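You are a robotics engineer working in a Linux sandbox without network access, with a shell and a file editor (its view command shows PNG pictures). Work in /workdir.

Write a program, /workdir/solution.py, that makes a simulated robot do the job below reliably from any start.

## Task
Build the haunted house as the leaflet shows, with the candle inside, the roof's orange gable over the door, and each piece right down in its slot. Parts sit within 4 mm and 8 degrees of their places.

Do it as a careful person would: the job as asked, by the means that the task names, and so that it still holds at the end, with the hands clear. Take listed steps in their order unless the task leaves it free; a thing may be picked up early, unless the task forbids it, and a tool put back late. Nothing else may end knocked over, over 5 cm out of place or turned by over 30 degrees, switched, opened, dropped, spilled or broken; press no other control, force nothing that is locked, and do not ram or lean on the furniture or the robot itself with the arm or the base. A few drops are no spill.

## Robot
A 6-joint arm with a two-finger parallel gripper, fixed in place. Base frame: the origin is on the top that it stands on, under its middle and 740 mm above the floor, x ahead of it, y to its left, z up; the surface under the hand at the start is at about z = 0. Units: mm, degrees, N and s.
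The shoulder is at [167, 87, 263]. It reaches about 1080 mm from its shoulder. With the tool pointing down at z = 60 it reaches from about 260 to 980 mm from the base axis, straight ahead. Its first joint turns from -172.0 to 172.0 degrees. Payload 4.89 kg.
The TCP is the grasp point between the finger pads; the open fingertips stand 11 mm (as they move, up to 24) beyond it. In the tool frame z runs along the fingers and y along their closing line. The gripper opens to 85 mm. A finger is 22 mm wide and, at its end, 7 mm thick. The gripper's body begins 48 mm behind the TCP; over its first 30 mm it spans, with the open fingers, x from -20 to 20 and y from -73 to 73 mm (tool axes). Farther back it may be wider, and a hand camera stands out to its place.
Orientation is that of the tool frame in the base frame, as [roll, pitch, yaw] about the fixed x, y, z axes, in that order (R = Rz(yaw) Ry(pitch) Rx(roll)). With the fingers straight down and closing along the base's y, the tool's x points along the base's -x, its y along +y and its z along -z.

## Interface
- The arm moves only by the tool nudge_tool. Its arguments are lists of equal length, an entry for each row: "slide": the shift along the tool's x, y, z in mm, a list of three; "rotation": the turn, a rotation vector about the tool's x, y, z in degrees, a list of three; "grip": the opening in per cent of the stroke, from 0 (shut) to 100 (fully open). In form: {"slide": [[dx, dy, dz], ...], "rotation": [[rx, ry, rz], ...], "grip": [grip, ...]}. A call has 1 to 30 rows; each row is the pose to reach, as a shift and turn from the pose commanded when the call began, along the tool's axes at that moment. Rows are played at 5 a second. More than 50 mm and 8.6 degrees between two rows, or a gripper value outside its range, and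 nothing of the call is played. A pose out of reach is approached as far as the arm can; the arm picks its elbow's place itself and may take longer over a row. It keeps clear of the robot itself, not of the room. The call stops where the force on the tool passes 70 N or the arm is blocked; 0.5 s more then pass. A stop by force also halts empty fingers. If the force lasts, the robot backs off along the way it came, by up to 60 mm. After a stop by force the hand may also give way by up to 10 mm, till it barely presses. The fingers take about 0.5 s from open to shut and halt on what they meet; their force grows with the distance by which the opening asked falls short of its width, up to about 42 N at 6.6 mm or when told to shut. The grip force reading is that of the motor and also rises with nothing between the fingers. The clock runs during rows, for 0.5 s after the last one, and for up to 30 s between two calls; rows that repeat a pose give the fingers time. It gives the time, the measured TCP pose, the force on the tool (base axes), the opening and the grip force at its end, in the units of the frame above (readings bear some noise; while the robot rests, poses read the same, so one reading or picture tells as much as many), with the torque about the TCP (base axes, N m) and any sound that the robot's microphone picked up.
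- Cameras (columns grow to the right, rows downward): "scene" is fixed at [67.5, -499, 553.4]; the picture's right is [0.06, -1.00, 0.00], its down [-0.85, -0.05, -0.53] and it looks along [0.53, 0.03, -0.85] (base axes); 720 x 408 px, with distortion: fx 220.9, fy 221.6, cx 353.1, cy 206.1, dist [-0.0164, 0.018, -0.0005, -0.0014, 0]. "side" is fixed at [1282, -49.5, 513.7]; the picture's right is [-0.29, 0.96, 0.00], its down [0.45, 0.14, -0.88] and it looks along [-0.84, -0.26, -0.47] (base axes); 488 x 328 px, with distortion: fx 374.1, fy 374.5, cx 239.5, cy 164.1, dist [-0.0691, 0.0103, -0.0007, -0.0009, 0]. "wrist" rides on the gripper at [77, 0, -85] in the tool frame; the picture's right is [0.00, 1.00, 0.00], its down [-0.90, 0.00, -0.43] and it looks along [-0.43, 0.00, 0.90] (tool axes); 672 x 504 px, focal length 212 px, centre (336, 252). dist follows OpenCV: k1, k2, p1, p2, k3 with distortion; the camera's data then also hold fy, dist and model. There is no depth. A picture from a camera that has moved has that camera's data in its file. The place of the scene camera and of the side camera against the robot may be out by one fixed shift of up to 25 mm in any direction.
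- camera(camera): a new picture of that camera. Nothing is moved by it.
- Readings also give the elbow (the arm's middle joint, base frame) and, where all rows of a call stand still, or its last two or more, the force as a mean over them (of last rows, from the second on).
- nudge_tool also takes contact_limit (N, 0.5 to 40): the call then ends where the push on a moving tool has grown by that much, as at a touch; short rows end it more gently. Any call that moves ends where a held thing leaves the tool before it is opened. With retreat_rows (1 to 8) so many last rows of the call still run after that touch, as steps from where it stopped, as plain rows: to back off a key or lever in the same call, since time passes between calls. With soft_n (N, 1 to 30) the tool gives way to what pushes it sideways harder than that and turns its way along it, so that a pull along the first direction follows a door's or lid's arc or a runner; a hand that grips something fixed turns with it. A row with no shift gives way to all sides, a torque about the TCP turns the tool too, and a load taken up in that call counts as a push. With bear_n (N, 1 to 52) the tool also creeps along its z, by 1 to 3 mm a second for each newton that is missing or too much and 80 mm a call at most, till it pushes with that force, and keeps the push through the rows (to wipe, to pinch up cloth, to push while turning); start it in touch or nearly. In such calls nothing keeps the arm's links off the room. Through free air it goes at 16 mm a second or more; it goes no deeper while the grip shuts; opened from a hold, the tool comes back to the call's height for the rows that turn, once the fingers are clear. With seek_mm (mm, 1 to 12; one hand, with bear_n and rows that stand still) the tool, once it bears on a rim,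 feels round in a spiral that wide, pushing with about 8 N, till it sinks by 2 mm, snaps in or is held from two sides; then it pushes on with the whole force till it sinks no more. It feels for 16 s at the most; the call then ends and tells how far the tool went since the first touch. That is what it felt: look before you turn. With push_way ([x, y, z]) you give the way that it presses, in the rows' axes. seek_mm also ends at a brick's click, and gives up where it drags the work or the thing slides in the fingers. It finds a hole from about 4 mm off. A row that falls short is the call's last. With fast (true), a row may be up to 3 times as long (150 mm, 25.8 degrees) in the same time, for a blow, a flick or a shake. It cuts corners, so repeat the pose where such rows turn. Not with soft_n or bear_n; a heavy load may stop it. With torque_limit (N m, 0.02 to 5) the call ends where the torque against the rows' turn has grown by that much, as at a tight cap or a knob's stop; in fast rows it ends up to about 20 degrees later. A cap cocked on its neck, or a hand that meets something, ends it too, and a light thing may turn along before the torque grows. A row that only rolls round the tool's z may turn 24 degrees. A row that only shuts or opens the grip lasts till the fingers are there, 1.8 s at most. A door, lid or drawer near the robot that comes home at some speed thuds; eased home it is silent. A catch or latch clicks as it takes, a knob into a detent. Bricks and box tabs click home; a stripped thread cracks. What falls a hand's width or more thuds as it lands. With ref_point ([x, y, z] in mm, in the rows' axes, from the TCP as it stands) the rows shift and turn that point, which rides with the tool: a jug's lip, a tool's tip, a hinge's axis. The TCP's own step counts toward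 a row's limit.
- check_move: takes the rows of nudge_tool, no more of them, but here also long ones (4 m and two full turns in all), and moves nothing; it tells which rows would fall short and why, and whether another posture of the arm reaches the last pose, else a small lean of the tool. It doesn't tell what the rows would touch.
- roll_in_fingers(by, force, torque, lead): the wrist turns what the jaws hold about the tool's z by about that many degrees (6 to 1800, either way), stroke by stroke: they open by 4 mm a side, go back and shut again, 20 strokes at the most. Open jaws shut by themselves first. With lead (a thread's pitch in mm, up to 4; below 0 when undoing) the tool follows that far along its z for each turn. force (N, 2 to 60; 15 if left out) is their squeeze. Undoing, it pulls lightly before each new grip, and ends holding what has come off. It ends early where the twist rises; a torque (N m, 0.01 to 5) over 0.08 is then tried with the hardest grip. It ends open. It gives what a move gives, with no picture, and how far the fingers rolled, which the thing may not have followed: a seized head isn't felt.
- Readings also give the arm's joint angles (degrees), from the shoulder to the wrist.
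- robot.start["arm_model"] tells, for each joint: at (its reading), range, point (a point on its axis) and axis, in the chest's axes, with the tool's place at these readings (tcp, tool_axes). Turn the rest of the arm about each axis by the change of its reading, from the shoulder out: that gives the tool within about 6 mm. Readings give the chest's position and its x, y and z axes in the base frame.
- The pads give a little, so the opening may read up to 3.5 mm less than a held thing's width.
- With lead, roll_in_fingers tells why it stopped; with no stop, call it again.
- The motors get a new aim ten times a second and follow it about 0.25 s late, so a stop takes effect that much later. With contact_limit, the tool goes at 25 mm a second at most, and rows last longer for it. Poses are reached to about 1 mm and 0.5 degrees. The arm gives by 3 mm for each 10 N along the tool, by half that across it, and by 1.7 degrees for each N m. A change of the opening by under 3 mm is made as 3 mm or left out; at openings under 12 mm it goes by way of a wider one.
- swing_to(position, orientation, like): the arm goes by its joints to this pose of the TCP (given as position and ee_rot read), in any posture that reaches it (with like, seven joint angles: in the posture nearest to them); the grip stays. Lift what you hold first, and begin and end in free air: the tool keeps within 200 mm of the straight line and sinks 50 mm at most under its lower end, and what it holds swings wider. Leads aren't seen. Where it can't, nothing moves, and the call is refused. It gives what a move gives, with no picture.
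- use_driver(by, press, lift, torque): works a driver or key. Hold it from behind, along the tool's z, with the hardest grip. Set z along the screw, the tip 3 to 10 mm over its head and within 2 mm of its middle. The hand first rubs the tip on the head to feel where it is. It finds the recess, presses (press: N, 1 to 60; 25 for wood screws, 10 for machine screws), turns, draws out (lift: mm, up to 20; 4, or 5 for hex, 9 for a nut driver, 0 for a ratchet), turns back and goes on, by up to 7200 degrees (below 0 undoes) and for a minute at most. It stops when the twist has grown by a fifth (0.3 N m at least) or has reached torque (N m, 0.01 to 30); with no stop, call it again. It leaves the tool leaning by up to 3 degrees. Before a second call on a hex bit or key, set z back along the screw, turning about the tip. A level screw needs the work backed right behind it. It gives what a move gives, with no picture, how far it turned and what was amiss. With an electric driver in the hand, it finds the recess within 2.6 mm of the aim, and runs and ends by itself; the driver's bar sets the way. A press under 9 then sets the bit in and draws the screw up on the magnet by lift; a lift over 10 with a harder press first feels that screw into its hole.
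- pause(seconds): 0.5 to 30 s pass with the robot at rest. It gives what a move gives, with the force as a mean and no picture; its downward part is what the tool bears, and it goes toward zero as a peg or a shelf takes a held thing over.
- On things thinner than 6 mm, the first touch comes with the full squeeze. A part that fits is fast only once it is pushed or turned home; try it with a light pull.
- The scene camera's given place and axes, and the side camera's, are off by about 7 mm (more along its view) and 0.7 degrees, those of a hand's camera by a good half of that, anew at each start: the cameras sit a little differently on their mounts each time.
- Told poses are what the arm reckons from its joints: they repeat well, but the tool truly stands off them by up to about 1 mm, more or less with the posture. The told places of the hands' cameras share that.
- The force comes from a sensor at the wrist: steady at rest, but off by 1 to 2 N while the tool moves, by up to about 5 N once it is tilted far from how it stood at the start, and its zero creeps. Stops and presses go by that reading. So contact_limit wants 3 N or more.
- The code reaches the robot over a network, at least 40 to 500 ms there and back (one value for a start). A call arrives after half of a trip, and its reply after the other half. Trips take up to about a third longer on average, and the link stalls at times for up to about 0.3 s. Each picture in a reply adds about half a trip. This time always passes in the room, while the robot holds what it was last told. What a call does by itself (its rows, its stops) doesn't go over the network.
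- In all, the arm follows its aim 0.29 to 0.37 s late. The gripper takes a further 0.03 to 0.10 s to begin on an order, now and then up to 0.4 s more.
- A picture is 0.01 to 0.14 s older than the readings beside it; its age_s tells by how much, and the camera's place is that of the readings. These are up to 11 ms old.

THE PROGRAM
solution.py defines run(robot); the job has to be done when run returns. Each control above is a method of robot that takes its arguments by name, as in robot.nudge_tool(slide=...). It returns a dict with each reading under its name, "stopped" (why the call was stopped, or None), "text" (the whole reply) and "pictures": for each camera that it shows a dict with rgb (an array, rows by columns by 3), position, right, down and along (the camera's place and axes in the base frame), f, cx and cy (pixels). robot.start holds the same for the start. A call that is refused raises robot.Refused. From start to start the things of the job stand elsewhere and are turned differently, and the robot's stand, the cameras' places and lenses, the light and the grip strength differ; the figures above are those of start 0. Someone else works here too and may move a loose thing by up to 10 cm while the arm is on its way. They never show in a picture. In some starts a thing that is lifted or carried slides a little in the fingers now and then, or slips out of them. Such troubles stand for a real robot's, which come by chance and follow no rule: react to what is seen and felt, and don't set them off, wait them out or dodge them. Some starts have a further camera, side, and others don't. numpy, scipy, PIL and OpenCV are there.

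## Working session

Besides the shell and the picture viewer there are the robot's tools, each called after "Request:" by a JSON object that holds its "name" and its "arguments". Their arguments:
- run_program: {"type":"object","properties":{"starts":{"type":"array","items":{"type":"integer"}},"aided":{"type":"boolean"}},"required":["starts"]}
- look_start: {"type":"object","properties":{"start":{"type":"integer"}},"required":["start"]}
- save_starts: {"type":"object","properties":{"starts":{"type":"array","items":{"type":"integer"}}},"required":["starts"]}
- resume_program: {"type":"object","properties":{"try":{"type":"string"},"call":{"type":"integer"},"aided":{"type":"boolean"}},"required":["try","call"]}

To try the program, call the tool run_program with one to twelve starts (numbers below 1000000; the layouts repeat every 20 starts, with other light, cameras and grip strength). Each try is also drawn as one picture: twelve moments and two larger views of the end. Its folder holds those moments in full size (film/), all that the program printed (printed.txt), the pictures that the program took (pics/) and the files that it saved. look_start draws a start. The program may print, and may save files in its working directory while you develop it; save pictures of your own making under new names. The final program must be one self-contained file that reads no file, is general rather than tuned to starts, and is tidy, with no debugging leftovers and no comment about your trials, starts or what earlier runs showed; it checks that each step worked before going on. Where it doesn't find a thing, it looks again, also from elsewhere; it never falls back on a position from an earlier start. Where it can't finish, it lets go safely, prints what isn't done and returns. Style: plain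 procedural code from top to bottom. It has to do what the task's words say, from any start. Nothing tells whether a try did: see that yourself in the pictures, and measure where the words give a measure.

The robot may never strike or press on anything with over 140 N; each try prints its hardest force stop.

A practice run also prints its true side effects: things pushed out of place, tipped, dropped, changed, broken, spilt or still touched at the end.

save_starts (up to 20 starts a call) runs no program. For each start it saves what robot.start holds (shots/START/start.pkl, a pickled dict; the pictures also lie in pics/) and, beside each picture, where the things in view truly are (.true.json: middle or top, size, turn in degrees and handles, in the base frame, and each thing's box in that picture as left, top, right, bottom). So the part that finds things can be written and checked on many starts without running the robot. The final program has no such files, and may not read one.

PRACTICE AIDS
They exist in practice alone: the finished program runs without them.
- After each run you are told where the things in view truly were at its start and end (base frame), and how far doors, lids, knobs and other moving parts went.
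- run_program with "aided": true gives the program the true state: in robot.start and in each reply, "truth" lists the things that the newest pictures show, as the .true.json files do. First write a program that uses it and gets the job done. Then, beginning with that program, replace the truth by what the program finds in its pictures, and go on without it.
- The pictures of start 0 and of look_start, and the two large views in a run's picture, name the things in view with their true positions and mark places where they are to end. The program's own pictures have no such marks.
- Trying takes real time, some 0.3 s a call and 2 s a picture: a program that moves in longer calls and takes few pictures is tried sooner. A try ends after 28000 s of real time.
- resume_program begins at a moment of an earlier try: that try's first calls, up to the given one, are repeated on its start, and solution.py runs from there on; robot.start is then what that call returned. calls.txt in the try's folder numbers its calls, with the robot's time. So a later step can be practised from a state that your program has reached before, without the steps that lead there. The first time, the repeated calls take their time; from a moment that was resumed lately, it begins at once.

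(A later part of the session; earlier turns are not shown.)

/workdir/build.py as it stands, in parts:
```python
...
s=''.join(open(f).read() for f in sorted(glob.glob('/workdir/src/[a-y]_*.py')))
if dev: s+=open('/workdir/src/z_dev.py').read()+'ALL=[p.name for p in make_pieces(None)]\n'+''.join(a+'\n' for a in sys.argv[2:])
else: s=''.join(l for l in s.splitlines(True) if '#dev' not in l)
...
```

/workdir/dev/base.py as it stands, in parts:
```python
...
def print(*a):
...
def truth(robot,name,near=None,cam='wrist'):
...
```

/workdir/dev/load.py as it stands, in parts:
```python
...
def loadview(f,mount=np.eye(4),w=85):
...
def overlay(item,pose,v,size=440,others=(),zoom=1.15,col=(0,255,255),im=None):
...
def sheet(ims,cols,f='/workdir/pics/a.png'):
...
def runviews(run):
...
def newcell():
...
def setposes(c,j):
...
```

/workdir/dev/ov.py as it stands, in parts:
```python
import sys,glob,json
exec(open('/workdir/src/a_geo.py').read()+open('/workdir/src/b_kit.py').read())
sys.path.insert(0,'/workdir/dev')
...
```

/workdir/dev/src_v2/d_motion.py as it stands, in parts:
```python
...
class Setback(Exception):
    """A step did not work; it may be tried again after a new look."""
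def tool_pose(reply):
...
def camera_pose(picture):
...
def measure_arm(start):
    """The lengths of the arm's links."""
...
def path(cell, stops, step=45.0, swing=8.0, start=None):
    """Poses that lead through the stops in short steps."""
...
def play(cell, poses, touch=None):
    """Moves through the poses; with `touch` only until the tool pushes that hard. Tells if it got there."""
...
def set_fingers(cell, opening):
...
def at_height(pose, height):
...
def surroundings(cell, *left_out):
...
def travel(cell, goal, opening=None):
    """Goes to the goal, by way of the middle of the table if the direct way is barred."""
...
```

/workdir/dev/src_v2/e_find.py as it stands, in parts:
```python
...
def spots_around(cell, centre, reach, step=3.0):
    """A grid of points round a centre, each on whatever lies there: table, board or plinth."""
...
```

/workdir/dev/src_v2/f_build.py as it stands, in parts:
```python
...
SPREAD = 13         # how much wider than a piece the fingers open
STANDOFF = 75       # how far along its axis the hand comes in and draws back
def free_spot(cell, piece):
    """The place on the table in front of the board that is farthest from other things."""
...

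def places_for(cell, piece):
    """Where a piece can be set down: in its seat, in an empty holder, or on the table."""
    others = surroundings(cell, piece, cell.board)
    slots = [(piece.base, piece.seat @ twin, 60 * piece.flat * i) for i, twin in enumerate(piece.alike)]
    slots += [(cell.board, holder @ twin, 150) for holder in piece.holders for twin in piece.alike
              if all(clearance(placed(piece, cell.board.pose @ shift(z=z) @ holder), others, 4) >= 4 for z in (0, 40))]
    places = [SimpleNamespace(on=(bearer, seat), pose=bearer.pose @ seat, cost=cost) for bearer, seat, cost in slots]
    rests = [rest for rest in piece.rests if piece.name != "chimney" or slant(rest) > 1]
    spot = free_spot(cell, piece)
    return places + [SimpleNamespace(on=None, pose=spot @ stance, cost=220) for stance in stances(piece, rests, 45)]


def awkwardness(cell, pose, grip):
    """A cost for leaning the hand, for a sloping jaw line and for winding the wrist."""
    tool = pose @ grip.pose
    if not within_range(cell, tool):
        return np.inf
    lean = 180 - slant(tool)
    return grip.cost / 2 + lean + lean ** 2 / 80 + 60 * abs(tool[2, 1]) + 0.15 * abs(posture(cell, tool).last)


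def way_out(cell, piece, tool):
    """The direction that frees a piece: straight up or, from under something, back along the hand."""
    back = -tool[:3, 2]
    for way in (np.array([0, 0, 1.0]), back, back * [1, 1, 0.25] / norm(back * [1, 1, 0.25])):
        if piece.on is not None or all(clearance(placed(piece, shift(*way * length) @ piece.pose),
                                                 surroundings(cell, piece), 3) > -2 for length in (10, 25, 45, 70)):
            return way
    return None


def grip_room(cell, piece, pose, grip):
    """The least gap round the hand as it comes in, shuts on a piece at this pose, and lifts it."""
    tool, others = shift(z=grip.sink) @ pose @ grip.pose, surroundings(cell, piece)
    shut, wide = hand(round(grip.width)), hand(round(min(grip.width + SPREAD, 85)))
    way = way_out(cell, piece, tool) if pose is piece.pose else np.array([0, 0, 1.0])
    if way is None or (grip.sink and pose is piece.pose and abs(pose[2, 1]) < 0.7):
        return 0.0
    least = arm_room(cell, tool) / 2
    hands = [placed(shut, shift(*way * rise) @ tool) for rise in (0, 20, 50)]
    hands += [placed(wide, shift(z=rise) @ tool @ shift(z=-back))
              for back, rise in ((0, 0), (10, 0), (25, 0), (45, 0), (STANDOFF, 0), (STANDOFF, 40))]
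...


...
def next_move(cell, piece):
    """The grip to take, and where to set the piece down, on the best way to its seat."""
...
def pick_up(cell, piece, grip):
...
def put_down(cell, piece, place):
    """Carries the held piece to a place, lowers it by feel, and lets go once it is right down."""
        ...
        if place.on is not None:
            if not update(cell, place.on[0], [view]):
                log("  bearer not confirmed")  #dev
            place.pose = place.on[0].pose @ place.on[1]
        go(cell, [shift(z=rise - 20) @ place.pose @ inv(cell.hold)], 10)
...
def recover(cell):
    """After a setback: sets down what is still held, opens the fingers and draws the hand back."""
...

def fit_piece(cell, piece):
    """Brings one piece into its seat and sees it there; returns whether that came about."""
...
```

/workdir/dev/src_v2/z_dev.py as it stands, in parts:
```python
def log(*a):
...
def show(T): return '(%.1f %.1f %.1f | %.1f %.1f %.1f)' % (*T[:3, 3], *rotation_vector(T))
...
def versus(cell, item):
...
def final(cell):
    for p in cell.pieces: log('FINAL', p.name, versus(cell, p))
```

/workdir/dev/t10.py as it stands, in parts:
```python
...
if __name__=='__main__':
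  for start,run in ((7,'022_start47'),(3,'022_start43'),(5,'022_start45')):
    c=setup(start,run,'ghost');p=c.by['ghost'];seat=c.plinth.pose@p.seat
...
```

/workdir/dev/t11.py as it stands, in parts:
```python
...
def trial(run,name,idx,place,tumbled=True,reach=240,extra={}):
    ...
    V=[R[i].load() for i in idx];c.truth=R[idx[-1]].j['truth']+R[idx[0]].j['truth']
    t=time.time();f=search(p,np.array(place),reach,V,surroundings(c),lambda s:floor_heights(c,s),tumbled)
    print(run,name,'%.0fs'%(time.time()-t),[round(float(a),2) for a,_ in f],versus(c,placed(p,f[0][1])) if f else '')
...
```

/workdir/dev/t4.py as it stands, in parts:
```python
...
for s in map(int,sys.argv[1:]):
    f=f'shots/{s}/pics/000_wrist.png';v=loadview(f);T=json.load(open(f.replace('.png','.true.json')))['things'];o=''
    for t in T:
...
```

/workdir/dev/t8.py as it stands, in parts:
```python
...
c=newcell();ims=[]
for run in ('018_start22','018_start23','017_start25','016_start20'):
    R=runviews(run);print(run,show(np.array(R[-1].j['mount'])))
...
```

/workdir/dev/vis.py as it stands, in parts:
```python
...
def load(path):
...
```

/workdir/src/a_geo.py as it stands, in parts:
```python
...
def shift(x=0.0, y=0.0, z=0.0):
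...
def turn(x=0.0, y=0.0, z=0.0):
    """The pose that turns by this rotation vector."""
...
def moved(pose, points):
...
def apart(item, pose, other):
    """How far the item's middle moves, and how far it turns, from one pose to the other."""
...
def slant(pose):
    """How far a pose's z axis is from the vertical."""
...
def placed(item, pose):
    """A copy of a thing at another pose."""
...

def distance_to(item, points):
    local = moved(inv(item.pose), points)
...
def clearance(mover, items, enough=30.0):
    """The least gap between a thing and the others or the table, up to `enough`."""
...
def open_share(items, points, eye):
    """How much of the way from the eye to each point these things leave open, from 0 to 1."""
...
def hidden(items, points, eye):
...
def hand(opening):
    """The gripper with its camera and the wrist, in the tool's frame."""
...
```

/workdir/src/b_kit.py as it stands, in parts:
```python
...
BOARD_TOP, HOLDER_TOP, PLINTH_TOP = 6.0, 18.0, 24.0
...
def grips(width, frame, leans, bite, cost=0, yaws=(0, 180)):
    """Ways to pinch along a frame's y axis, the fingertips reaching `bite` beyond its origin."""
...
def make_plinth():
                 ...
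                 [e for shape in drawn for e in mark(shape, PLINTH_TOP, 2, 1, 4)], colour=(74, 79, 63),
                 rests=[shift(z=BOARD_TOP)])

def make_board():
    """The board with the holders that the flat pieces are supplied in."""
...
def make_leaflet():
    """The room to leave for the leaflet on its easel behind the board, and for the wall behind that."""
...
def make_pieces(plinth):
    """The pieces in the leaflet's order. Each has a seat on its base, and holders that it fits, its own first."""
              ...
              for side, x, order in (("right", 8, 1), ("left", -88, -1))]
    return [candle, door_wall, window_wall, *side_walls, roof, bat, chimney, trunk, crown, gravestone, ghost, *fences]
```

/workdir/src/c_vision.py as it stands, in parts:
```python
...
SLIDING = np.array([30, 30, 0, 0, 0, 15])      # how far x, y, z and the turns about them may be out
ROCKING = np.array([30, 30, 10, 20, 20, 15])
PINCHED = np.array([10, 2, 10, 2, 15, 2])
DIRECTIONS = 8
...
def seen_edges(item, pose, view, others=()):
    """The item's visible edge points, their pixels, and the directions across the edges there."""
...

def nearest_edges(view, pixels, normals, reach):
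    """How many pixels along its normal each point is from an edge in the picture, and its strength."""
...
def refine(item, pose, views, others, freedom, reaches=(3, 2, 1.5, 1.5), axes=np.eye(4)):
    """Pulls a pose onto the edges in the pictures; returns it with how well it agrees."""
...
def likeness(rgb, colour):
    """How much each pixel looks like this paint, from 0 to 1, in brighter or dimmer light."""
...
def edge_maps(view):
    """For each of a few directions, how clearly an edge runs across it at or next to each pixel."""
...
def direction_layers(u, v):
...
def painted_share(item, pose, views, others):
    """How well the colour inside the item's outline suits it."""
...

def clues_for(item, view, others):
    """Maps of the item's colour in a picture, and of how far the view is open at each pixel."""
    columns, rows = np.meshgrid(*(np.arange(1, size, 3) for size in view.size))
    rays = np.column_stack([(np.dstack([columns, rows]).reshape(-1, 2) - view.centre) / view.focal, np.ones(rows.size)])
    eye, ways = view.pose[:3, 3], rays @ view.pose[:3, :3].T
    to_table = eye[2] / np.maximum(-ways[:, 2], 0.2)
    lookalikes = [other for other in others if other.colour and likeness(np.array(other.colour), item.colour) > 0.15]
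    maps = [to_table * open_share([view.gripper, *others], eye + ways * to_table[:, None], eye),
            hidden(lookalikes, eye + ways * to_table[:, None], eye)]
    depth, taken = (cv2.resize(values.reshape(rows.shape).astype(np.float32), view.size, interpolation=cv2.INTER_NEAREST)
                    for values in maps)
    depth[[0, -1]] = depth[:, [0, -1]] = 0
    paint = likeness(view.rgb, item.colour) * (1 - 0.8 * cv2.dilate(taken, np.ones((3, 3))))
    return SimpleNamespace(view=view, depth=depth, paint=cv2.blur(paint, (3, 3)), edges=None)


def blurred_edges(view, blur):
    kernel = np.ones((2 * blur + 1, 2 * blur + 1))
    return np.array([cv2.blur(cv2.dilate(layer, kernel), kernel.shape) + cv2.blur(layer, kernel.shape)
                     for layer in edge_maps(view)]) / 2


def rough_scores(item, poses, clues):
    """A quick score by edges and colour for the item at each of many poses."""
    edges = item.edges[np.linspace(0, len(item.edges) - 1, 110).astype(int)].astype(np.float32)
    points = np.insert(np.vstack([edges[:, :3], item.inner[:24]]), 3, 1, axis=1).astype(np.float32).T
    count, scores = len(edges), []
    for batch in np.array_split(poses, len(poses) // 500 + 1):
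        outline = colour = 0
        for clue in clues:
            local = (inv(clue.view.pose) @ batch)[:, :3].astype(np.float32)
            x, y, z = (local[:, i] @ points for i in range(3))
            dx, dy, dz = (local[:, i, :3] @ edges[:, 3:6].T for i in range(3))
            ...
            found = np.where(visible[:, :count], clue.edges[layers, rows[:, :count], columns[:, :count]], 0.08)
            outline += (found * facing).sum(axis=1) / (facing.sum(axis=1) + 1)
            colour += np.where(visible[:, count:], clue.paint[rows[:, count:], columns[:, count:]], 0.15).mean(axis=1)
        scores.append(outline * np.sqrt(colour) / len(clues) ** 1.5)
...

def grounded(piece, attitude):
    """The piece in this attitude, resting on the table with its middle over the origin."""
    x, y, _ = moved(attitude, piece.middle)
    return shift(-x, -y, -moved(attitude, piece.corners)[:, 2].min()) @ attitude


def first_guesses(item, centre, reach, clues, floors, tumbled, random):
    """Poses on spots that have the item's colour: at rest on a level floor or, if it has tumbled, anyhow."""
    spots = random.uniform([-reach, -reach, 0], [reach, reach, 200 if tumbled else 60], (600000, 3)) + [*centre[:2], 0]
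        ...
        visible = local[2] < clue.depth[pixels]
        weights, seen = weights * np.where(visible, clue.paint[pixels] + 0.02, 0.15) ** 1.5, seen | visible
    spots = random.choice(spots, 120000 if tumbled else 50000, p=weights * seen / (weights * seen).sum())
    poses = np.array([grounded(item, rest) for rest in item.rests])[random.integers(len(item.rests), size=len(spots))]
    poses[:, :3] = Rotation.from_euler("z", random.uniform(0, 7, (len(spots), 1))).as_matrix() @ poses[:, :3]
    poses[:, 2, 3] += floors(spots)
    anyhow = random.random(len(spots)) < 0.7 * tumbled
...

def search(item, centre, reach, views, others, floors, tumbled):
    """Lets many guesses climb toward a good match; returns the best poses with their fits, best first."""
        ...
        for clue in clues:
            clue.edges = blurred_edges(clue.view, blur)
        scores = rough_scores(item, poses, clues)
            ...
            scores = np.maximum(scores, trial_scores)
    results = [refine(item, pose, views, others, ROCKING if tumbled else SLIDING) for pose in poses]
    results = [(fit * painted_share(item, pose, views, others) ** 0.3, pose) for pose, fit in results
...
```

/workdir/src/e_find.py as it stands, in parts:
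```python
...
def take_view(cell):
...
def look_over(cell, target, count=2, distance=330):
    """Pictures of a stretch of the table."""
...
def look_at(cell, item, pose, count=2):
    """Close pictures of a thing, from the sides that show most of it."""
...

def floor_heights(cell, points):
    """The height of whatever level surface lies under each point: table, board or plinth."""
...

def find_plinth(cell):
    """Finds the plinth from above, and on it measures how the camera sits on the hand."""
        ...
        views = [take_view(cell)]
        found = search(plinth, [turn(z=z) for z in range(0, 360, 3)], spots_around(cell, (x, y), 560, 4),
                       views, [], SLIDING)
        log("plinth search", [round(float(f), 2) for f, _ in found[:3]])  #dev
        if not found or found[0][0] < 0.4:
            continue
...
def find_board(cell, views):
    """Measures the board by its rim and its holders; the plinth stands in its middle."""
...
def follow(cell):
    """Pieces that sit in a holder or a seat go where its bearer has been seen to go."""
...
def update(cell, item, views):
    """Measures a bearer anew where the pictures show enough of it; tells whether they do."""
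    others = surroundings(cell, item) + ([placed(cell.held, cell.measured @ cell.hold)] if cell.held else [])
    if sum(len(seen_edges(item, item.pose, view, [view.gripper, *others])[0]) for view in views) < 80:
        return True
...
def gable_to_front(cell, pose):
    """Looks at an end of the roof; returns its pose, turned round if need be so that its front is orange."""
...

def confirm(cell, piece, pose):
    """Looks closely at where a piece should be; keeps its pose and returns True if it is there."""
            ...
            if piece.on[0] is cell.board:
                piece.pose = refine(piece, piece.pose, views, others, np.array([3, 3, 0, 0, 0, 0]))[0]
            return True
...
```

View /workdir/pics/a.png

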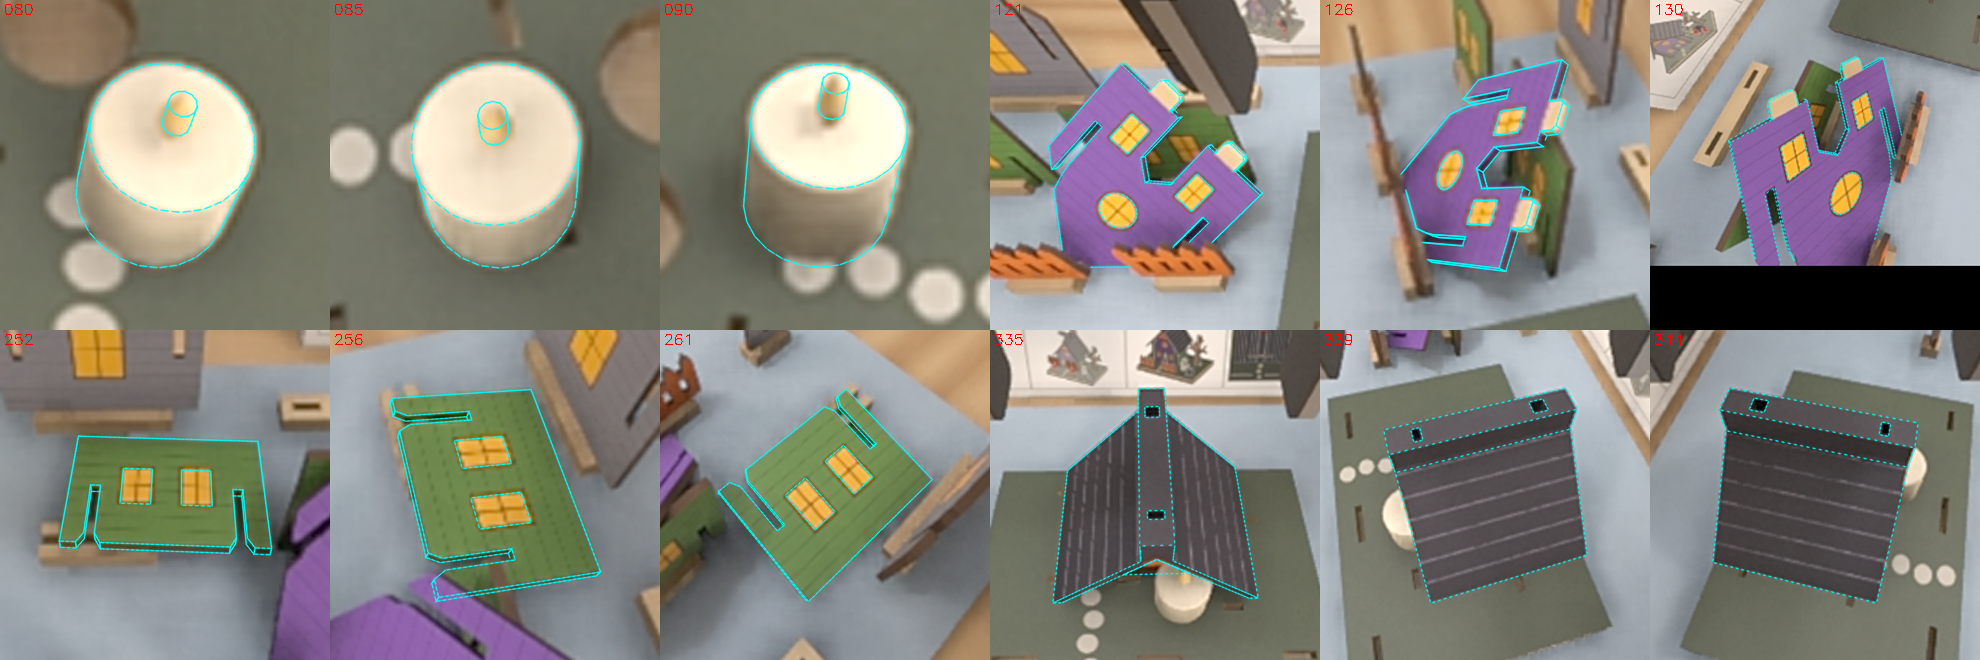

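```bash
cd /workdir && python - <<'E'
def edit(p,*pairs):
    s=open(p).read()
    for a,b in pairs:
        assert s.count(a)==1,(p,a,s.count(a))
        s=s.replace(a,b)
    open(p,'w').write(s)
def cut(p,a,b,new=''):
    s=open(p).read();i=s.index(a);j=s.index(b,i) if b else len(s);open(p,'w').write(s[:i]+new+s[j:])
G='''def grounded(piece, attitude):
    """The piece in this attitude, resting on the table with its middle over the origin."""
    x, y, _ = moved(attitude, piece.middle)
    return shift(-x, -y, -moved(attitude, piece.corners)[:, 2].min()) @ attitude


'''
edit('src/c_vision.py',(G,'''def floor_heights(items, points):
    """The height of the level surface under each point: the table's, the board's or the plinth's."""
    heights = np.zeros(len(points))
    for item in items:
        if top := {"board": BOARD_TOP, "plinth": PLINTH_TOP}.get(item.name):
            heights = np.maximum(heights, top * (distance_to(item, points * [1, 1, 0] + [0, 0, top - 1]) < 0))
    return heights


'''),("def first_guesses(item, centre, reach, clues, floors, tumbled, random):","def first_guesses(item, centre, reach, clues, others, tumbled, random):"),
("np.array([grounded(item, rest) for rest in item.rests])[random.integers(len(item.rests), size=len(spots))]","random.choice(item.rests, len(spots))"),
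("floors(spots)","floor_heights(others, spots)"),
("def search(item, centre, reach, views, others, floors, tumbled):","def search(item, centre, reach, views, others, tumbled=True):"),
("first_guesses(item, centre, reach, clues, floors, tumbled, random)\n","first_guesses(item, centre, reach, clues, others, tumbled, random)\n"),
("ROCKING if tumbled else SLIDING","SLIDING if item.name == \"plinth\" else ROCKING"))
edit('src/a_geo.py',("def distance_to(",G+"def distance_to("))
edit('src/b_kit.py',("rests=[shift(z=BOARD_TOP)]","rests=[np.eye(4)]"),
("    return [candle, door_wall, window_wall, *side_walls, roof, bat, chimney, trunk, crown, gravestone, ghost, *fences]\n",
'''    pieces = [candle, door_wall, window_wall, *side_walls, roof, bat, chimney, trunk, crown, gravestone, ghost, *fences]
    for piece in pieces:
        piece.rests = [grounded(piece, rest) for rest in piece.rests]
    return pieces
'''))
cut('src/e_find.py','def floor_heights(','def find_plinth')
edit('src/e_find.py',('''        found = search(plinth, [turn(z=z) for z in range(0, 360, 3)], spots_around(cell, (x, y), 560, 4),
                       views, [], SLIDING)
''','''        found = search(plinth, (x, y), 560, views, [], tumbled=False)
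'''))
cut('src/e_find.py','def confirm(',None,'''def slots_for(cell, piece):
    """A piece's seat and its holders, each as a bearer and a pose on it, in every way round that fits."""
    slots = [(piece.base, piece.seat)] + [(cell.board, holder) for holder in piece.holders]
    return [(bearer, slot @ twin) for bearer, slot in slots if bearer.pose is not None for twin in piece.alike]


def slot_at(cell, piece, pose):
    """The seat or holder that a piece at this pose is right down in, if any."""
    for bearer, slot in slots_for(cell, piece):
        distance, angle = apart(piece, pose, bearer.pose @ slot)
        if distance < 3.2 and (slant(pose) if piece.name == "candle" else angle) < 6.5:
            return bearer, slot
    return None


def confirm(cell, piece, pose):
    """Looks closely at where a piece should be; keeps its pose and returns True if it is there."""
    piece.pose = pose
    views = look_at(cell, piece, pose)
    if piece.base.pose is not None and distance_to(piece.base, pose[None, :3, 3])[0] < 30:
        update(cell, piece.base, views)
    others = surroundings(cell, piece)
    pose, fit = refine(piece, piece.pose, views, others, ROCKING)
    if fit < (0.45 if piece.on else 0.55):
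        for _, other_pose in search(piece, moved(pose, piece.middle), 110, views, others)[:1]:
            pose, fit = max((pose, fit + 0.01), refine(piece, other_pose, views, others, ROCKING), key=lambda pair: pair[1])
    paint, slot = painted_share(piece, pose, views, others), slot_at(cell, piece, pose)
    log("  confirm", piece.name, "fit %.2f paint %.2f" % (fit, paint), slot[0].name if slot else "loose", show(inv(piece.pose) @ pose), versus(cell, placed(piece, pose)))  #dev
    if fit < 0.36 or (slot is None and (fit < 0.42 or paint < 0.15)):
        piece.pose, piece.on, piece.lost_at = None, None, moved(pose, piece.middle)
        return False
    if apart(piece, pose, piece.pose)[0] > 30:
        piece.on = None
        return confirm(cell, piece, pose)
    if piece.name == "roof":
        pose = gable_to_front(cell, pose)
        slot = slot_at(cell, piece, pose)
    piece.pose, piece.on = pose, slot
    if slot is not None:
        piece.pose = slot[0].pose @ slot[1]
        if slot[0] is cell.board:
            piece.pose = refine(piece, piece.pose, views, others, NUDGED)[0]
    return True


def find(cell, piece):
    """Makes sure where a piece is: where it was, else near there, else anywhere on the table."""
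    if piece.pose is not None and confirm(cell, piece, piece.pose):
        return
    places = [moved(cell.board.pose, np.array([x, y, 0.0]))
              for x, y in ((-290, 60), (270, 60), (0, -110), (-290, -140), (0, 120), (200, -140), (-500, 40))]
    if piece.lost_at is not None:
        places.sort(key=lambda place: norm(place - piece.lost_at))
        places.insert(0, piece.lost_at * [1, 1, 0])
    for place in places:
        views = look_over(cell, place, 3)
        found = search(piece, place, 260, views, surroundings(cell))
        log("  search", piece.name, cell.count, place.round(), [round(float(f), 2) for f, _ in found[:4]])  #dev
        if found and found[0][0] > 0.3 and confirm(cell, piece, found[0][1]):
            return
    raise Setback(f"the {piece.name} was not found")


def survey(cell, views):
    """A first guess at the loose pieces, so that the hand keeps clear of them."""
    for piece in cell.pieces:
        if piece.on is None:
            found = search(piece, cell.board.pose[:2, 3], 560, views[-6:], surroundings(cell), tumbled=False)
            log("survey", piece.name, [round(float(f), 2) for f, _ in found[:4]], versus(cell, placed(piece, found[0][1])) if found else "")  #dev
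            if found and found[0][0] > 0.3:
                piece.pose = found[0][1]


def inspect(cell):
    """Looks over the house; pieces that are not seen where they were seated count as not done."""
    views = look_over(cell, moved(cell.plinth.pose, np.array([0, 0, 70.0])), 3)
    if not update(cell, cell.plinth, views):
        for fit, pose in search(cell.plinth, cell.plinth.pose[:2, 3], 260, views, [], tumbled=False)[:1]:
            cell.plinth.pose = pose if fit > 0.4 else cell.plinth.pose
            follow(cell)
    for piece in cell.pieces:
        others = surroundings(cell, piece)
        if piece.done and edges_in_view(piece, views, others) > 0.45 * len(piece.edges):
            pose, fit = refine(piece, piece.pose, views, others, NUDGED)
            piece.done = fit > 0.36 and slot_at(cell, piece, pose) is not None
            log("  inspect", piece.name, "%.2f" % fit, "share %.2f" % (edges_in_view(piece, views, others) / len(piece.edges)), piece.done, versus(cell, piece))  #dev
''')
edit('src/e_find.py',("    if sum(len(seen_edges(item, item.pose, view, [view.gripper, *others])[0]) for view in views) < 80:","    if edges_in_view(item, views, others) < 80:"))
edit('src/c_vision.py',("def nearest_edges(",'''def edges_in_view(item, views, others):
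    return sum(len(seen_edges(item, item.pose, view, [view.gripper, *others])[0]) for view in views)


def nearest_edges('''),("PINCHED = ","NUDGED = np.array([3, 3, 0, 0, 0, 0])\nPINCHED = "))
cut('src/f_build.py','def places_for(','def awkwardness','''def places_for(cell, piece):
    """Where a piece can be set down: in its seat, in an empty holder, or on the table."""
    others, places = surroundings(cell, piece, cell.board), []
    for bearer, slot in slots_for(cell, piece):
        pose = bearer.pose @ slot
        if bearer is piece.base:
            places.append(SimpleNamespace(on=(bearer, slot), pose=pose, cost=20 * piece.flat * len(places)))
        elif all(clearance(placed(piece, shift(z=z) @ pose), others, 4) >= 4 for z in (0, 40)):
            places.append(SimpleNamespace(on=(bearer, slot), pose=pose, cost=150))
    spot = free_spot(cell, piece)
    return places + [SimpleNamespace(on=None, pose=spot @ turn(z=z) @ rest, cost=220) for z in range(0, 360, 45)
                     for rest in piece.rests if piece.name != "chimney" or slant(rest) > 1]


''')
cut('src/f_build.py','def way_out(','def grip_room','''def way_out(cell, piece, tool):
    """The direction that frees a piece: straight up or, from under something, back along the hand."""
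    up, back, others = np.array([0, 0, 1.0]), -tool[:3, 2], surroundings(cell, piece)
    if piece.on is not None:
        return up
    least = min(clearance(piece, others, 3), 0) - 1.5
    for way in (up, back, back * [1, 1, 0.25] / norm(back * [1, 1, 0.25])):
        if all(clearance(placed(piece, shift(*way * length) @ piece.pose), others, 3) > least for length in (10, 25, 45, 70)):
            return way
    return None


''')
edit('src/f_build.py',("np.array([3, 3, 0, 0, 0, 0]))","NUDGED)"),
('''            if not update(cell, place.on[0], [view]):
                log("  bearer not confirmed")  #dev
''','''            if not update(cell, place.on[0], [view]) and place.on[0] is not cell.board:
                raise Setback(f"the {place.on[0].name} is not where it was")
'''))
cut('src/f_build.py','def fit_piece(',None,'''def work_on(cell, piece):
    """Finds a piece; unless it is seen in its seat, moves it there or a stage nearer."""
    find(cell, piece)
    piece.done = piece.on is not None and piece.on[0] is piece.base
    if not piece.done:
        grip, place = next_move(cell, piece)
        piece.failed.append(grip)
        pick_up(cell, piece, piece.grips[grip])
        put_down(cell, piece, place)


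def build(cell):
    """Works through the leaflet. The house is looked over after every setback and at the end."""
    inspected, troubled = False, False
    while not (inspected and all(piece.done for piece in cell.pieces)):
        piece = next((piece for piece in cell.pieces if not piece.done), None)
        try:
            if troubled:
                recover(cell)
            if troubled or piece is None:
                inspect(cell)
                inspected, troubled = True, False
            else:
                log(piece.name.upper())  #dev
                inspected = False
                piece.tries += 1
                if piece.tries > 16:
                    raise Setback(f"the {piece.name} does not stay in its seat")
                work_on(cell, piece)
        except Setback as setback:
            print(f"Setback: {setback}.")
            log("SETBACK", setback)  #dev
            troubled, cell.patience = True, cell.patience - 1
            if "not found" in str(setback) or "no grip" in str(setback): cell.patience -= 100  #dev
            if cell.patience < 0:
                raise


def withdraw(cell):
    """Ends with the hand empty and clear of the work."""
    try:
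        recover(cell)
        travel(cell, cell.rest)
    except Setback:
        if cell.held is not None:
            play(cell, path(cell, [at_height(cell.tool, 0)], 5), touch=4)
            cell.held = None
        set_fingers(cell, cell.width + SPREAD)
        play(cell, path(cell, [cell.tool @ shift(z=-STANDOFF)], 10), touch=10)


def run(robot):
    plinth = make_plinth()
    tool = tool_pose(robot.start)
    cell = SimpleNamespace(robot=robot, arm=measure_arm(robot.start), tool=tool, measured=tool, rest=tool, patience=24,
                           opening=85, width=85, held=None, hold=None, landmarks=None, mount=np.eye(4),
                           camera=inv(tool) @ camera_pose(robot.start["pictures"]["wrist"]),
                           plinth=plinth, board=make_board(), leaflet=make_leaflet(), pieces=make_pieces(plinth))
    cell.things = [cell.board, cell.leaflet, plinth, *cell.pieces]
    for piece in cell.pieces:
        piece.on = (cell.board, piece.holders[0]) if piece.flat else None
        piece.done, piece.tries, piece.failed, piece.lost_at = False, 0, [], None
    try:
        survey(cell, find_board(cell, find_plinth(cell)))
        build(cell)
    except Setback as setback:
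        print(f"Stopping, because {setback}.")
    withdraw(cell)
    take_view(cell); final(cell)  #dev
    left = [piece.name for piece in cell.pieces if not piece.done]
    print(f"Not done: {', '.join(left)}." if left else "The house is built.")
''')
edit('src/z_dev.py',("for p in cell.pieces: log('FINAL', p.name, versus(cell, p))","for p in cell.pieces: log('FINAL', p.name, versus(cell, p) if p.pose is not None else None)"))
edit('dev/t11.py',("surroundings(c),lambda s:floor_heights(c,s),tumbled)","surroundings(c),tumbled)"))
E
python build.py dev; cat > /tmp/a.py <<'E'
__name__='x'
exec(open('dev/t11.py').read())
for run in ('021_start27','022_start47','022_start43','022_start45','018_start22'):
    R=runviews(run);c=newcell();c.truth=R[0].j['truth'];v=R[0].load();v.pose=v.told
    t=time.time();f=search(c.plinth,(540,-130),560,[v],[],False)
    print(run,'%.0fs'%(time.time()-t),[round(float(a),2) for a,_ in f],versus(c,placed(c.plinth,f[0][1])))
for s in range(20):
    fn=glob.glob(f'shots/{s}/pics/*wrist.png')[0];v=loadview(fn);c=newcell();c.truth=json.load(open(fn.replace('.png','.true.json')));c.truth=c.truth if isinstance(c.truth,list) else c.truth['things']
    f=search(c.plinth,(540,-130),560,[v],[],False)
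    print(s,[round(float(a),2) for a,_ in f[:4]],versus(c,placed(c.plinth,f[0][1])))
E
python /tmp/a.py
```

```text
1438 lines
021_start27 1s [0.5, 0.28, 0.26, 0.21, 0.21, 0.2, 0.18, 0.16, 0.16, 0.15] err [ 0.5 -2.5  0. ] yaw 0.5 tilt 0/0
022_start47 1s [0.71, 0.41, 0.28, 0.26, 0.24, 0.24, 0.23, 0.23, 0.22, 0.22] err [-1.1 -2.2  0. ] yaw 0.2 tilt 0/0
022_start43 1s [0.72, 0.28, 0.28, 0.28, 0.26, 0.23, 0.23, 0.23, 0.18, 0.16] err [-0.8 -2.7  0. ] yaw -0.4 tilt 0/0
022_start45 1s [0.74, 0.27, 0.27, 0.27, 0.24, 0.24, 0.23, 0.23, 0.21, 0.16] err [-4.8 -2.2  0. ] yaw -0.0 tilt 0/0
018_start22 1s [0.35, 0.34, 0.3, 0.24, 0.24, 0.23, 0.21, 0.2, 0.19, 0.17] err [-10.1   5.1   0. ] yaw -0.2 tilt 0/0
0 [0.69, 0.27, 0.25, 0.18] err [ 2.8 -1.3  0. ] yaw 0.3 tilt 0/0
1 [0.61, 0.26, 0.22, 0.2] err [-4.5  1.2  0. ] yaw -0.3 tilt 0/0
2 [0.7, 0.26, 0.24, 0.24] err [ 2.  -1.2 -0. ] yaw 0.8 tilt 0/0
3 [0.59, 0.27, 0.27, 0.24] err [-0.2 -4.2  0. ] yaw -0.6 tilt 0/0
4 [0.82, 0.82, 0.49, 0.49] err [ 0.5 -0.7 -0. ] yaw -0.4 tilt 0/0
5 [0.67, 0.28, 0.23, 0.22] err [-6.4  1.2 -0. ] yaw 0.1 tilt 0/0
6 [0.62, 0.28, 0.28, 0.27] err [-1.6  0.4  0. ] yaw -0.3 tilt 0/0
7 [0.82, 0.33, 0.33, 0.32] err [-0.8 -1.2  0. ] yaw -0.2 tilt 0/0
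8 [0.81, 0.81, 0.28, 0.23] err [ 2.9 -0.1 -0. ] yaw 0.2 tilt 0/0
9 [0.69, 0.3, 0.27, 0.24] err [0.6 5.7 0. ] yaw 0.1 tilt 0/0
10 [0.51, 0.19, 0.19, 0.19] err [3.  6.5 0. ] yaw 0.2 tilt 0/0
11 [0.79, 0.36, 0.32, 0.26] err [ 5.4 -3.   0. ] yaw -0.2 tilt 0/0
12 [0.74, 0.25, 0.22, 0.22] err [0.7 0.4 0. ] yaw -0.0 tilt 0/0
13 [0.84, 0.84, 0.34, 0.3] err [-5.  -1.5  0. ] yaw -0.2 tilt 0/0
14 [0.75, 0.24, 0.23, 0.23] err [-7.  -2.6  0. ] yaw -0.4 tilt 0/0
15 [0.8, 0.33, 0.32, 0.31] err [-1.8 -3.   0. ] yaw -0.2 tilt 0/0
16 [0.84, 0.32, 0.28, 0.28] err [-2.  -1.1  0. ] yaw -0.3 tilt 0/0
17 [0.67, 0.22, 0.21, 0.21] err [-1.1  0.5 -0. ] yaw 0.4 tilt 0/0
18 [0.74, 0.33, 0.28, 0.26] err [-0.9 -1.7  0. ] yaw -0.2 tilt 0/0
19 [0.86, 0.86, 0.27, 0.26] err [-4.   0.5 -0. ] yaw -0.5 tilt 0/0
```

```bash
cd /workdir && sed -i 's/found\[0\]\[0\] < 0.4:/found[0][0] < 0.3:/' src/e_find.py && cat > /tmp/a.py <<'E'
__name__='x'
exec(open('dev/t11.py').read())
run=sys.argv[1]
R=runviews(run);V=[r.load() for r in R[:10]]
for n in [p.name for p in newcell().pieces]:
    c=newcell();setposes(c,R[11].j);c.truth=sum((r.j['truth'] for r in R[:10]),[]);p=c.by[n]
    if p.pose is None: print(n,'no pose');continue
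    P=p.pose;p.pose=None;K=moved(inv(c.plinth.pose),P[:3,3])
    vs=V[6:8]+[V[4]] if K[0]<-100 else V[8:10]+[V[2]]
    f=search(p,P[:2,3]+[60,-40],260,vs,surroundings(c))
    print(n,[round(float(a),2) for a,_ in f[:1]],'OK' if f and min(norm(moved(f[0][1],p.corners)-moved(P@t,p.corners),axis=1).max() for t in p.alike)<5 or (f and n in('candle','chimney') and apart(p,P,f[0][1])[0]<3) else 'BAD '+(versus(c,placed(p,f[0][1])) if f else ''),end='; ')
print()
E
(python /tmp/a.py 022_start47; python /tmp/a.py 022_start45) > /tmp/o1 & python /tmp/a.py 022_start43; python /tmp/a.py 021_start28; wait; cat /tmp/o1
```

```text
candle [0.36] BAD err [ -15.1 -317.1    1.2] yaw -95.7 tilt 63/0; door wall [0.65] OK; window wall [0.73] OK; right wall [0.68] OK; left wall [0.65] OK; roof [0.67] OK; bat [0.42] OK; chimney [0.63] OK; trunk [0.53] OK; crown [0.6] OK; gravestone [0.51] OK; ghost [0.71] BAD err [ 145.2 -226.8  -10.7] yaw -58.1 tilt 73/0; right fence [0.43] OK; left fence [0.36] BAD err [-1.2  2.6  3.3] yaw 175.5 tilt 3/0; 
candle [0.7] OK; door wall [0.68] OK; window wall [0.76] OK; right wall [0.71] OK; left wall [0.73] OK; roof [0.68] OK; bat [0.46] OK; chimney [0.62] OK; trunk [0.59] OK; crown [0.26] BAD err [ 357.1 -127.6  -33.7] yaw 116.1 tilt 104/0; gravestone [0.53] BAD err [-0.5  1.6  7.5] yaw 176.3 tilt 7/0; ghost [0.7] BAD err [ 154.6 -223.2   -3.8] yaw -31.1 tilt 57/0; right fence [0.5] OK; left fence [0.39] BAD err [0.9 1.6 8.4] yaw -0.4 tilt 172/0; 
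candle [0.62] OK; door wall [0.72] OK; window wall [0.75] OK; right wall [0.71] OK; left wall [0.73] OK; roof [0.68] OK; bat [0.44] OK; chimney [0.69] OK; trunk [0.59] OK; crown [] BAD ; gravestone [0.52] BAD err [-2.1  2.6  6.9] yaw 174.7 tilt 2/0; ghost [0.72] BAD err [ 162.5 -227.   -10.7] yaw -113.1 tilt 78/0; right fence [0.47] OK; left fence [0.5] OK; 
candle [0.62] OK; door wall [0.66] OK; window wall [0.76] OK; right wall [0.7] OK; left wall [0.7] OK; roof [0.68] OK; bat [0.51] OK; chimney [0.6] OK; trunk [0.61] OK; crown [0.63] OK; gravestone [0.48] BAD err [-0.1 -0.  -1.6] yaw -3.9 tilt 177/0; ghost [0.58] BAD err [ 147.  -227.2  -11.8] yaw -125.0 tilt 71/0; right fence [0.4] BAD err [1.4 4.2 7.8] yaw 0.4 tilt 171/0; left fence [0.46] OK; 
```

```bash
cd /workdir && python - <<'E'
p='src/c_vision.py';s=open(p).read()
s=s.replace('''    lookalikes = [other for other in others if other.colour and likeness(np.array(other.colour), item.colour) > 0.15]
''','''    lookalikes = [other for other in others if other.name == "leaflet"
                  or other.colour and likeness(np.array(other.colour), item.colour) > 0.15]
''')
open(p,'w').write(s)
E
cat > /tmp/a.py <<'E'
__name__='x'
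exec(open('dev/t11.py').read())
ims=[]
for run,n in (('022_start47','crown'),('022_start47','ghost'),('021_start28','left fence')):
    R=runviews(run);V=[r.load() for r in R[:10]]
    c=newcell();setposes(c,R[11].j);c.truth=sum((r.j['truth'] for r in R[:10]),[]);p=c.by[n]
    P=p.pose;p.pose=None;K=moved(inv(c.plinth.pose),P[:3,3])
    vs=V[6:8]+[V[4]] if K[0]<-100 else V[8:10]+[V[2]]
    f=search(p,P[:2,3]+[60,-40],260,vs,surroundings(c))
    print(n,[round(float(a),2) for a,_ in f],versus(c,placed(p,f[0][1])) if f else '', refine(p,P,vs,surroundings(c),ROCKING)[1],painted_share(p,P,vs,surroundings(c)))
    ims+=[overlay(p,f[0][1] if f else P,v,300,surroundings(c),2.5) for v in vs]
    for v in vs:
        cl=clues_for(p,v,surroundings(c));ims.append(cv2.resize(np.dstack([cl.paint*255,cl.paint*255,np.clip(cl.depth/3,0,255)]).astype('uint8')[::-1,::-1],(300,300)))
sheet(ims,6)
E
python /tmp/a.py
```

```text
crown [0.42, 0.37, 0.25] err [  45.3 -116.2  -29.8] yaw -128.9 tilt 69/0 0.7196677729646821 0.5686133
ghost [0.53, 0.52, 0.51, 0.51, 0.51, 0.48, 0.39, 0.39, 0.34, 0.34] err [ 318.5 -212.1   -5. ] yaw -95.1 tilt 88/0 0.6668045680782124 0.44497588
left fence [0.41, 0.4, 0.39, 0.39, 0.37, 0.35, 0.35, 0.32, 0.3, 0.28] err [0.5 1.1 5. ] yaw 177.4 tilt 5/0 0.5687291893264433 0.50786215
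```

View /workdir/pics/a.png

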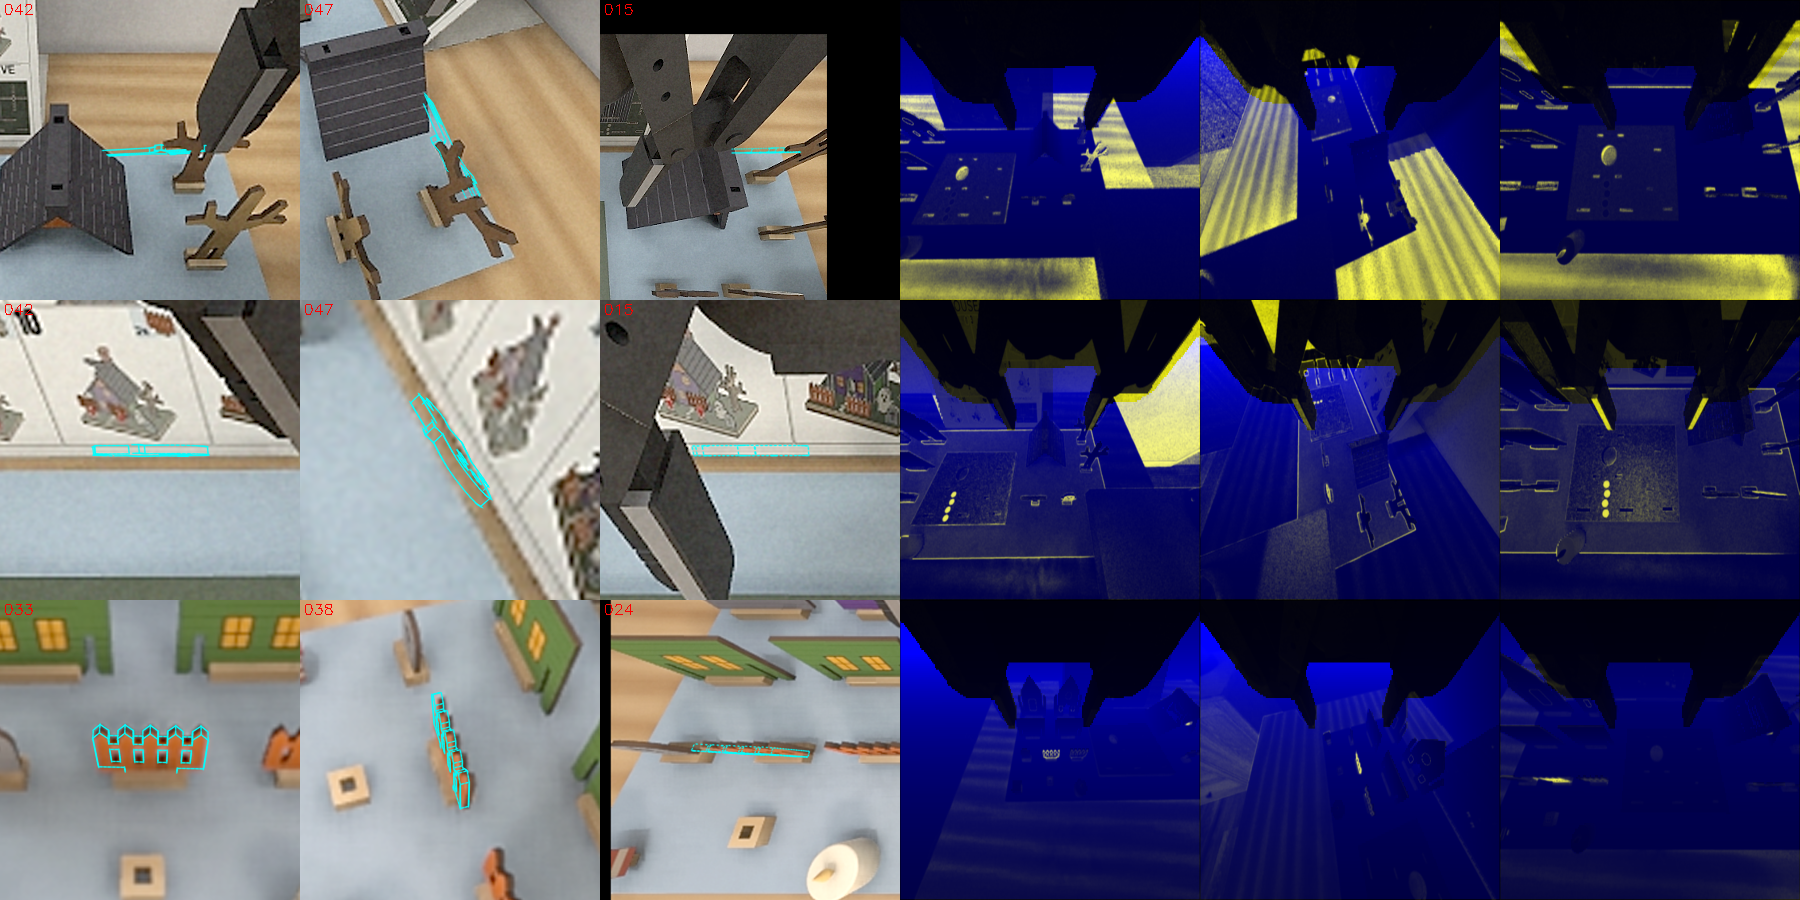

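```bash
cd /workdir && cat > dev/ed.py <<'E'
def edit(p,*pairs):
    p='/workdir/src/'+p;s=open(p).read()
    for a,b in pairs:
        assert s.count(a)==1,(p,a,s.count(a))
        s=s.replace(a,b)
    open(p,'w').write(s)
def cut(p,a,b,new=''):
    p='/workdir/src/'+p;s=open(p).read();i=s.index(a);j=s.index(b,i) if b else len(s);open(p,'w').write(s[:i]+new+s[j:])
E
python - <<'E'
exec(open('dev/ed.py').read())
cut('c_vision.py','def clues_for(','def rough_scores','''def clues_for(item, view, others):
    """Maps of a picture: how far the view is open, and the paint and edges that known things do not explain."""
    columns, rows = np.meshgrid(*(np.arange(1, size, 3) for size in view.size))
    rays = np.column_stack([(np.dstack([columns, rows]).reshape(-1, 2) - view.centre) / view.focal, np.ones(rows.size)])
    eye, ways = view.pose[:3, 3], rays @ view.pose[:3, :3].T
    to_table = eye[2] / np.maximum(-ways[:, 2], 0.2)
    ends = eye + ways * to_table[:, None]
    lookalikes = [other for other in others if other.name == "leaflet"
                  or other.colour and likeness(np.array(other.colour), item.colour) > 0.15]
    depth, taken = (cv2.resize(values.reshape(rows.shape).astype(np.float32), view.size, interpolation=cv2.INTER_NEAREST)
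                    for values in (to_table * open_share([view.gripper, *others], ends, eye), hidden(lookalikes, ends, eye)))
    depth[[0, -1]] = depth[:, [0, -1]] = 0
    paint = likeness(view.rgb, item.colour) * (1 - 0.8 * cv2.dilate(taken, np.ones((3, 3))))
    known = np.zeros_like(edge_maps(view))
    for other in others:
        _, pixels, normals = seen_edges(other, other.pose, view, [rest for rest in others if rest is not other])
        for pixel, (u, v), veer in product_rows(pixels, normals):
            cv2.line(known[(direction_layers(u, v) + veer) % DIRECTIONS], *np.round(pixel + [[3 * v, -3 * u], [-3 * v, 3 * u]]).astype(int), 1, 3)
    return SimpleNamespace(view=view, depth=depth, paint=cv2.blur(paint, (3, 3)),
                           sharp=edge_maps(view) * (1 - 0.6 * known), edges=None)


def product_rows(pixels, normals):
    return [(p, n, veer) for p, n in zip(pixels, normals) for veer in (-1, 0, 1)]


def blurred(layers, blur):
    kernel = np.ones((2 * blur + 1, 2 * blur + 1))
    return np.array([cv2.blur(cv2.dilate(layer, kernel) + layer, kernel.shape) / 2 for layer in layers])


''')
edit('c_vision.py',("blurred_edges(clue.view, blur)","blurred(clue.sharp, blur)"),
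("            outline += (found * facing).sum(axis=1) / (facing.sum(axis=1) + 1)\n",
"""            shown = 0.3 + 0.7 * np.minimum(1.6 * abs(eyes[:, 1]) / norm(eyes, axis=1), 1) if item.flat else 1
            outline += shown * (found * facing).sum(axis=1) / (facing.sum(axis=1) + 1)
"""),
("        weights, seen = weights * np.where(visible, clue.paint[pixels] + 0.02, 0.15) ** 1.5, seen | visible\n",
"""        promise = clue.paint * blurred([clue.sharp.max(axis=0)], 4)[0]
        weights, seen = weights * np.where(visible, promise[pixels] + 0.01, 0.05) ** 1.5, seen | visible
"""))
cut('c_vision.py','    results = [refine(item, pose, views, others, SLIDING',None,'''    results = [refine(item, pose, views, others, SLIDING if item.name == "plinth" else ROCKING) for pose in poses]
    scores = rough_scores(item, np.array([pose for pose, _ in results]), clues) * [fit for _, fit in results]
    return [(results[i][1], results[i][0]) for i in np.argsort(-scores) if clearance(placed(item, results[i][0]), others, 5) > -7]
''')
edit('b_kit.py',("rests=[np.eye(4)])","flat=False, rests=[np.eye(4)])"))
E
cat > dev/t12.py <<'E'
__name__='x'
exec(open('dev/t11.py').read())
def same(p,A,B): return min(norm(moved(A,p.corners)-moved(B@t,p.corners),axis=1).max() for t in p.alike)<4.5 or (p.name in('candle','chimney') and apart(p,A,B)[0]<3)
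for run in sys.argv[1:]:
  R=runviews(run);V=[r.load() for r in R[:10]];out=[]
  for n in ('candle','left wall','bat','chimney','trunk','crown','gravestone','ghost','right fence','left fence'):
    c=newcell();setposes(c,R[11].j);c.truth=sum((r.j['truth'] for r in R[:10]),[]);p=c.by[n]
    if p.pose is None: continue
    P=p.pose;p.pose=None;K=moved(inv(c.plinth.pose),P[:3,3])
    vs=V[6:8]+[V[4]] if K[0]<-100 else V[8:10]+[V[2]]
    f=search(p,P[:2,3]+[60,-40],260,vs,surroundings(c))
    out.append('%s %.2f %s'%(n,f[0][0] if f else 0,'' if f and same(p,f[0][1],P) else 'BAD '+(versus(c,placed(p,f[0][1])) if f else '')))
  print(run,'; '.join(out))
E
python dev/t12.py 022_start47 022_start45 > /tmp/o1 & python dev/t12.py 022_start43 021_start28; wait; cat /tmp/o1
```

```text
022_start43 candle 0.57 ; left wall 0.76 ; bat 0.57 ; chimney 0.69 ; trunk 0.58 ; crown 0.25 BAD err [-41.7  -2.1 -48.1] yaw -85.9 tilt 89/0; gravestone 0.48 BAD err [ 0.1 -2.6  1.4] yaw -172.8 tilt 2/0; ghost 0.27 BAD err [ -1.9  -3.9 -16.2] yaw -87.7 tilt 100/0; right fence 0.54 ; left fence 0.51 
021_start28 candle 0.73 ; left wall 0.84 ; bat 0.56 ; chimney 0.70 ; trunk 0.63 ; crown 0.26 BAD err [-13.   -6.5  -8.1] yaw -44.9 tilt 105/0; gravestone 0.70 ; ghost 0.58 ; right fence 0.61 ; left fence 0.59 
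022_start47 candle 0.66 ; left wall 0.85 ; bat 0.55 ; chimney 0.63 BAD err [4.9 1.2 6.5] yaw -179.4 tilt 17/0; trunk 0.65 ; crown 0.22 BAD err [-38.8 -12.  -38.5] yaw 109.7 tilt 83/0; gravestone 0.73 ; ghost 0.40 BAD err [ 333.8 -242.9  -14.6] yaw -78.7 tilt 88/0; right fence 0.64 ; left fence 0.63 
022_start45 candle 0.68 ; left wall 0.82 ; bat 0.59 ; chimney 0.66 ; trunk 0.64 ; crown 0.26 BAD err [-37.8 -10.3 -38.3] yaw 109.4 tilt 82/0; gravestone 0.70 ; ghost 0.68 ; right fence 0.61 ; left fence 0.59 
```

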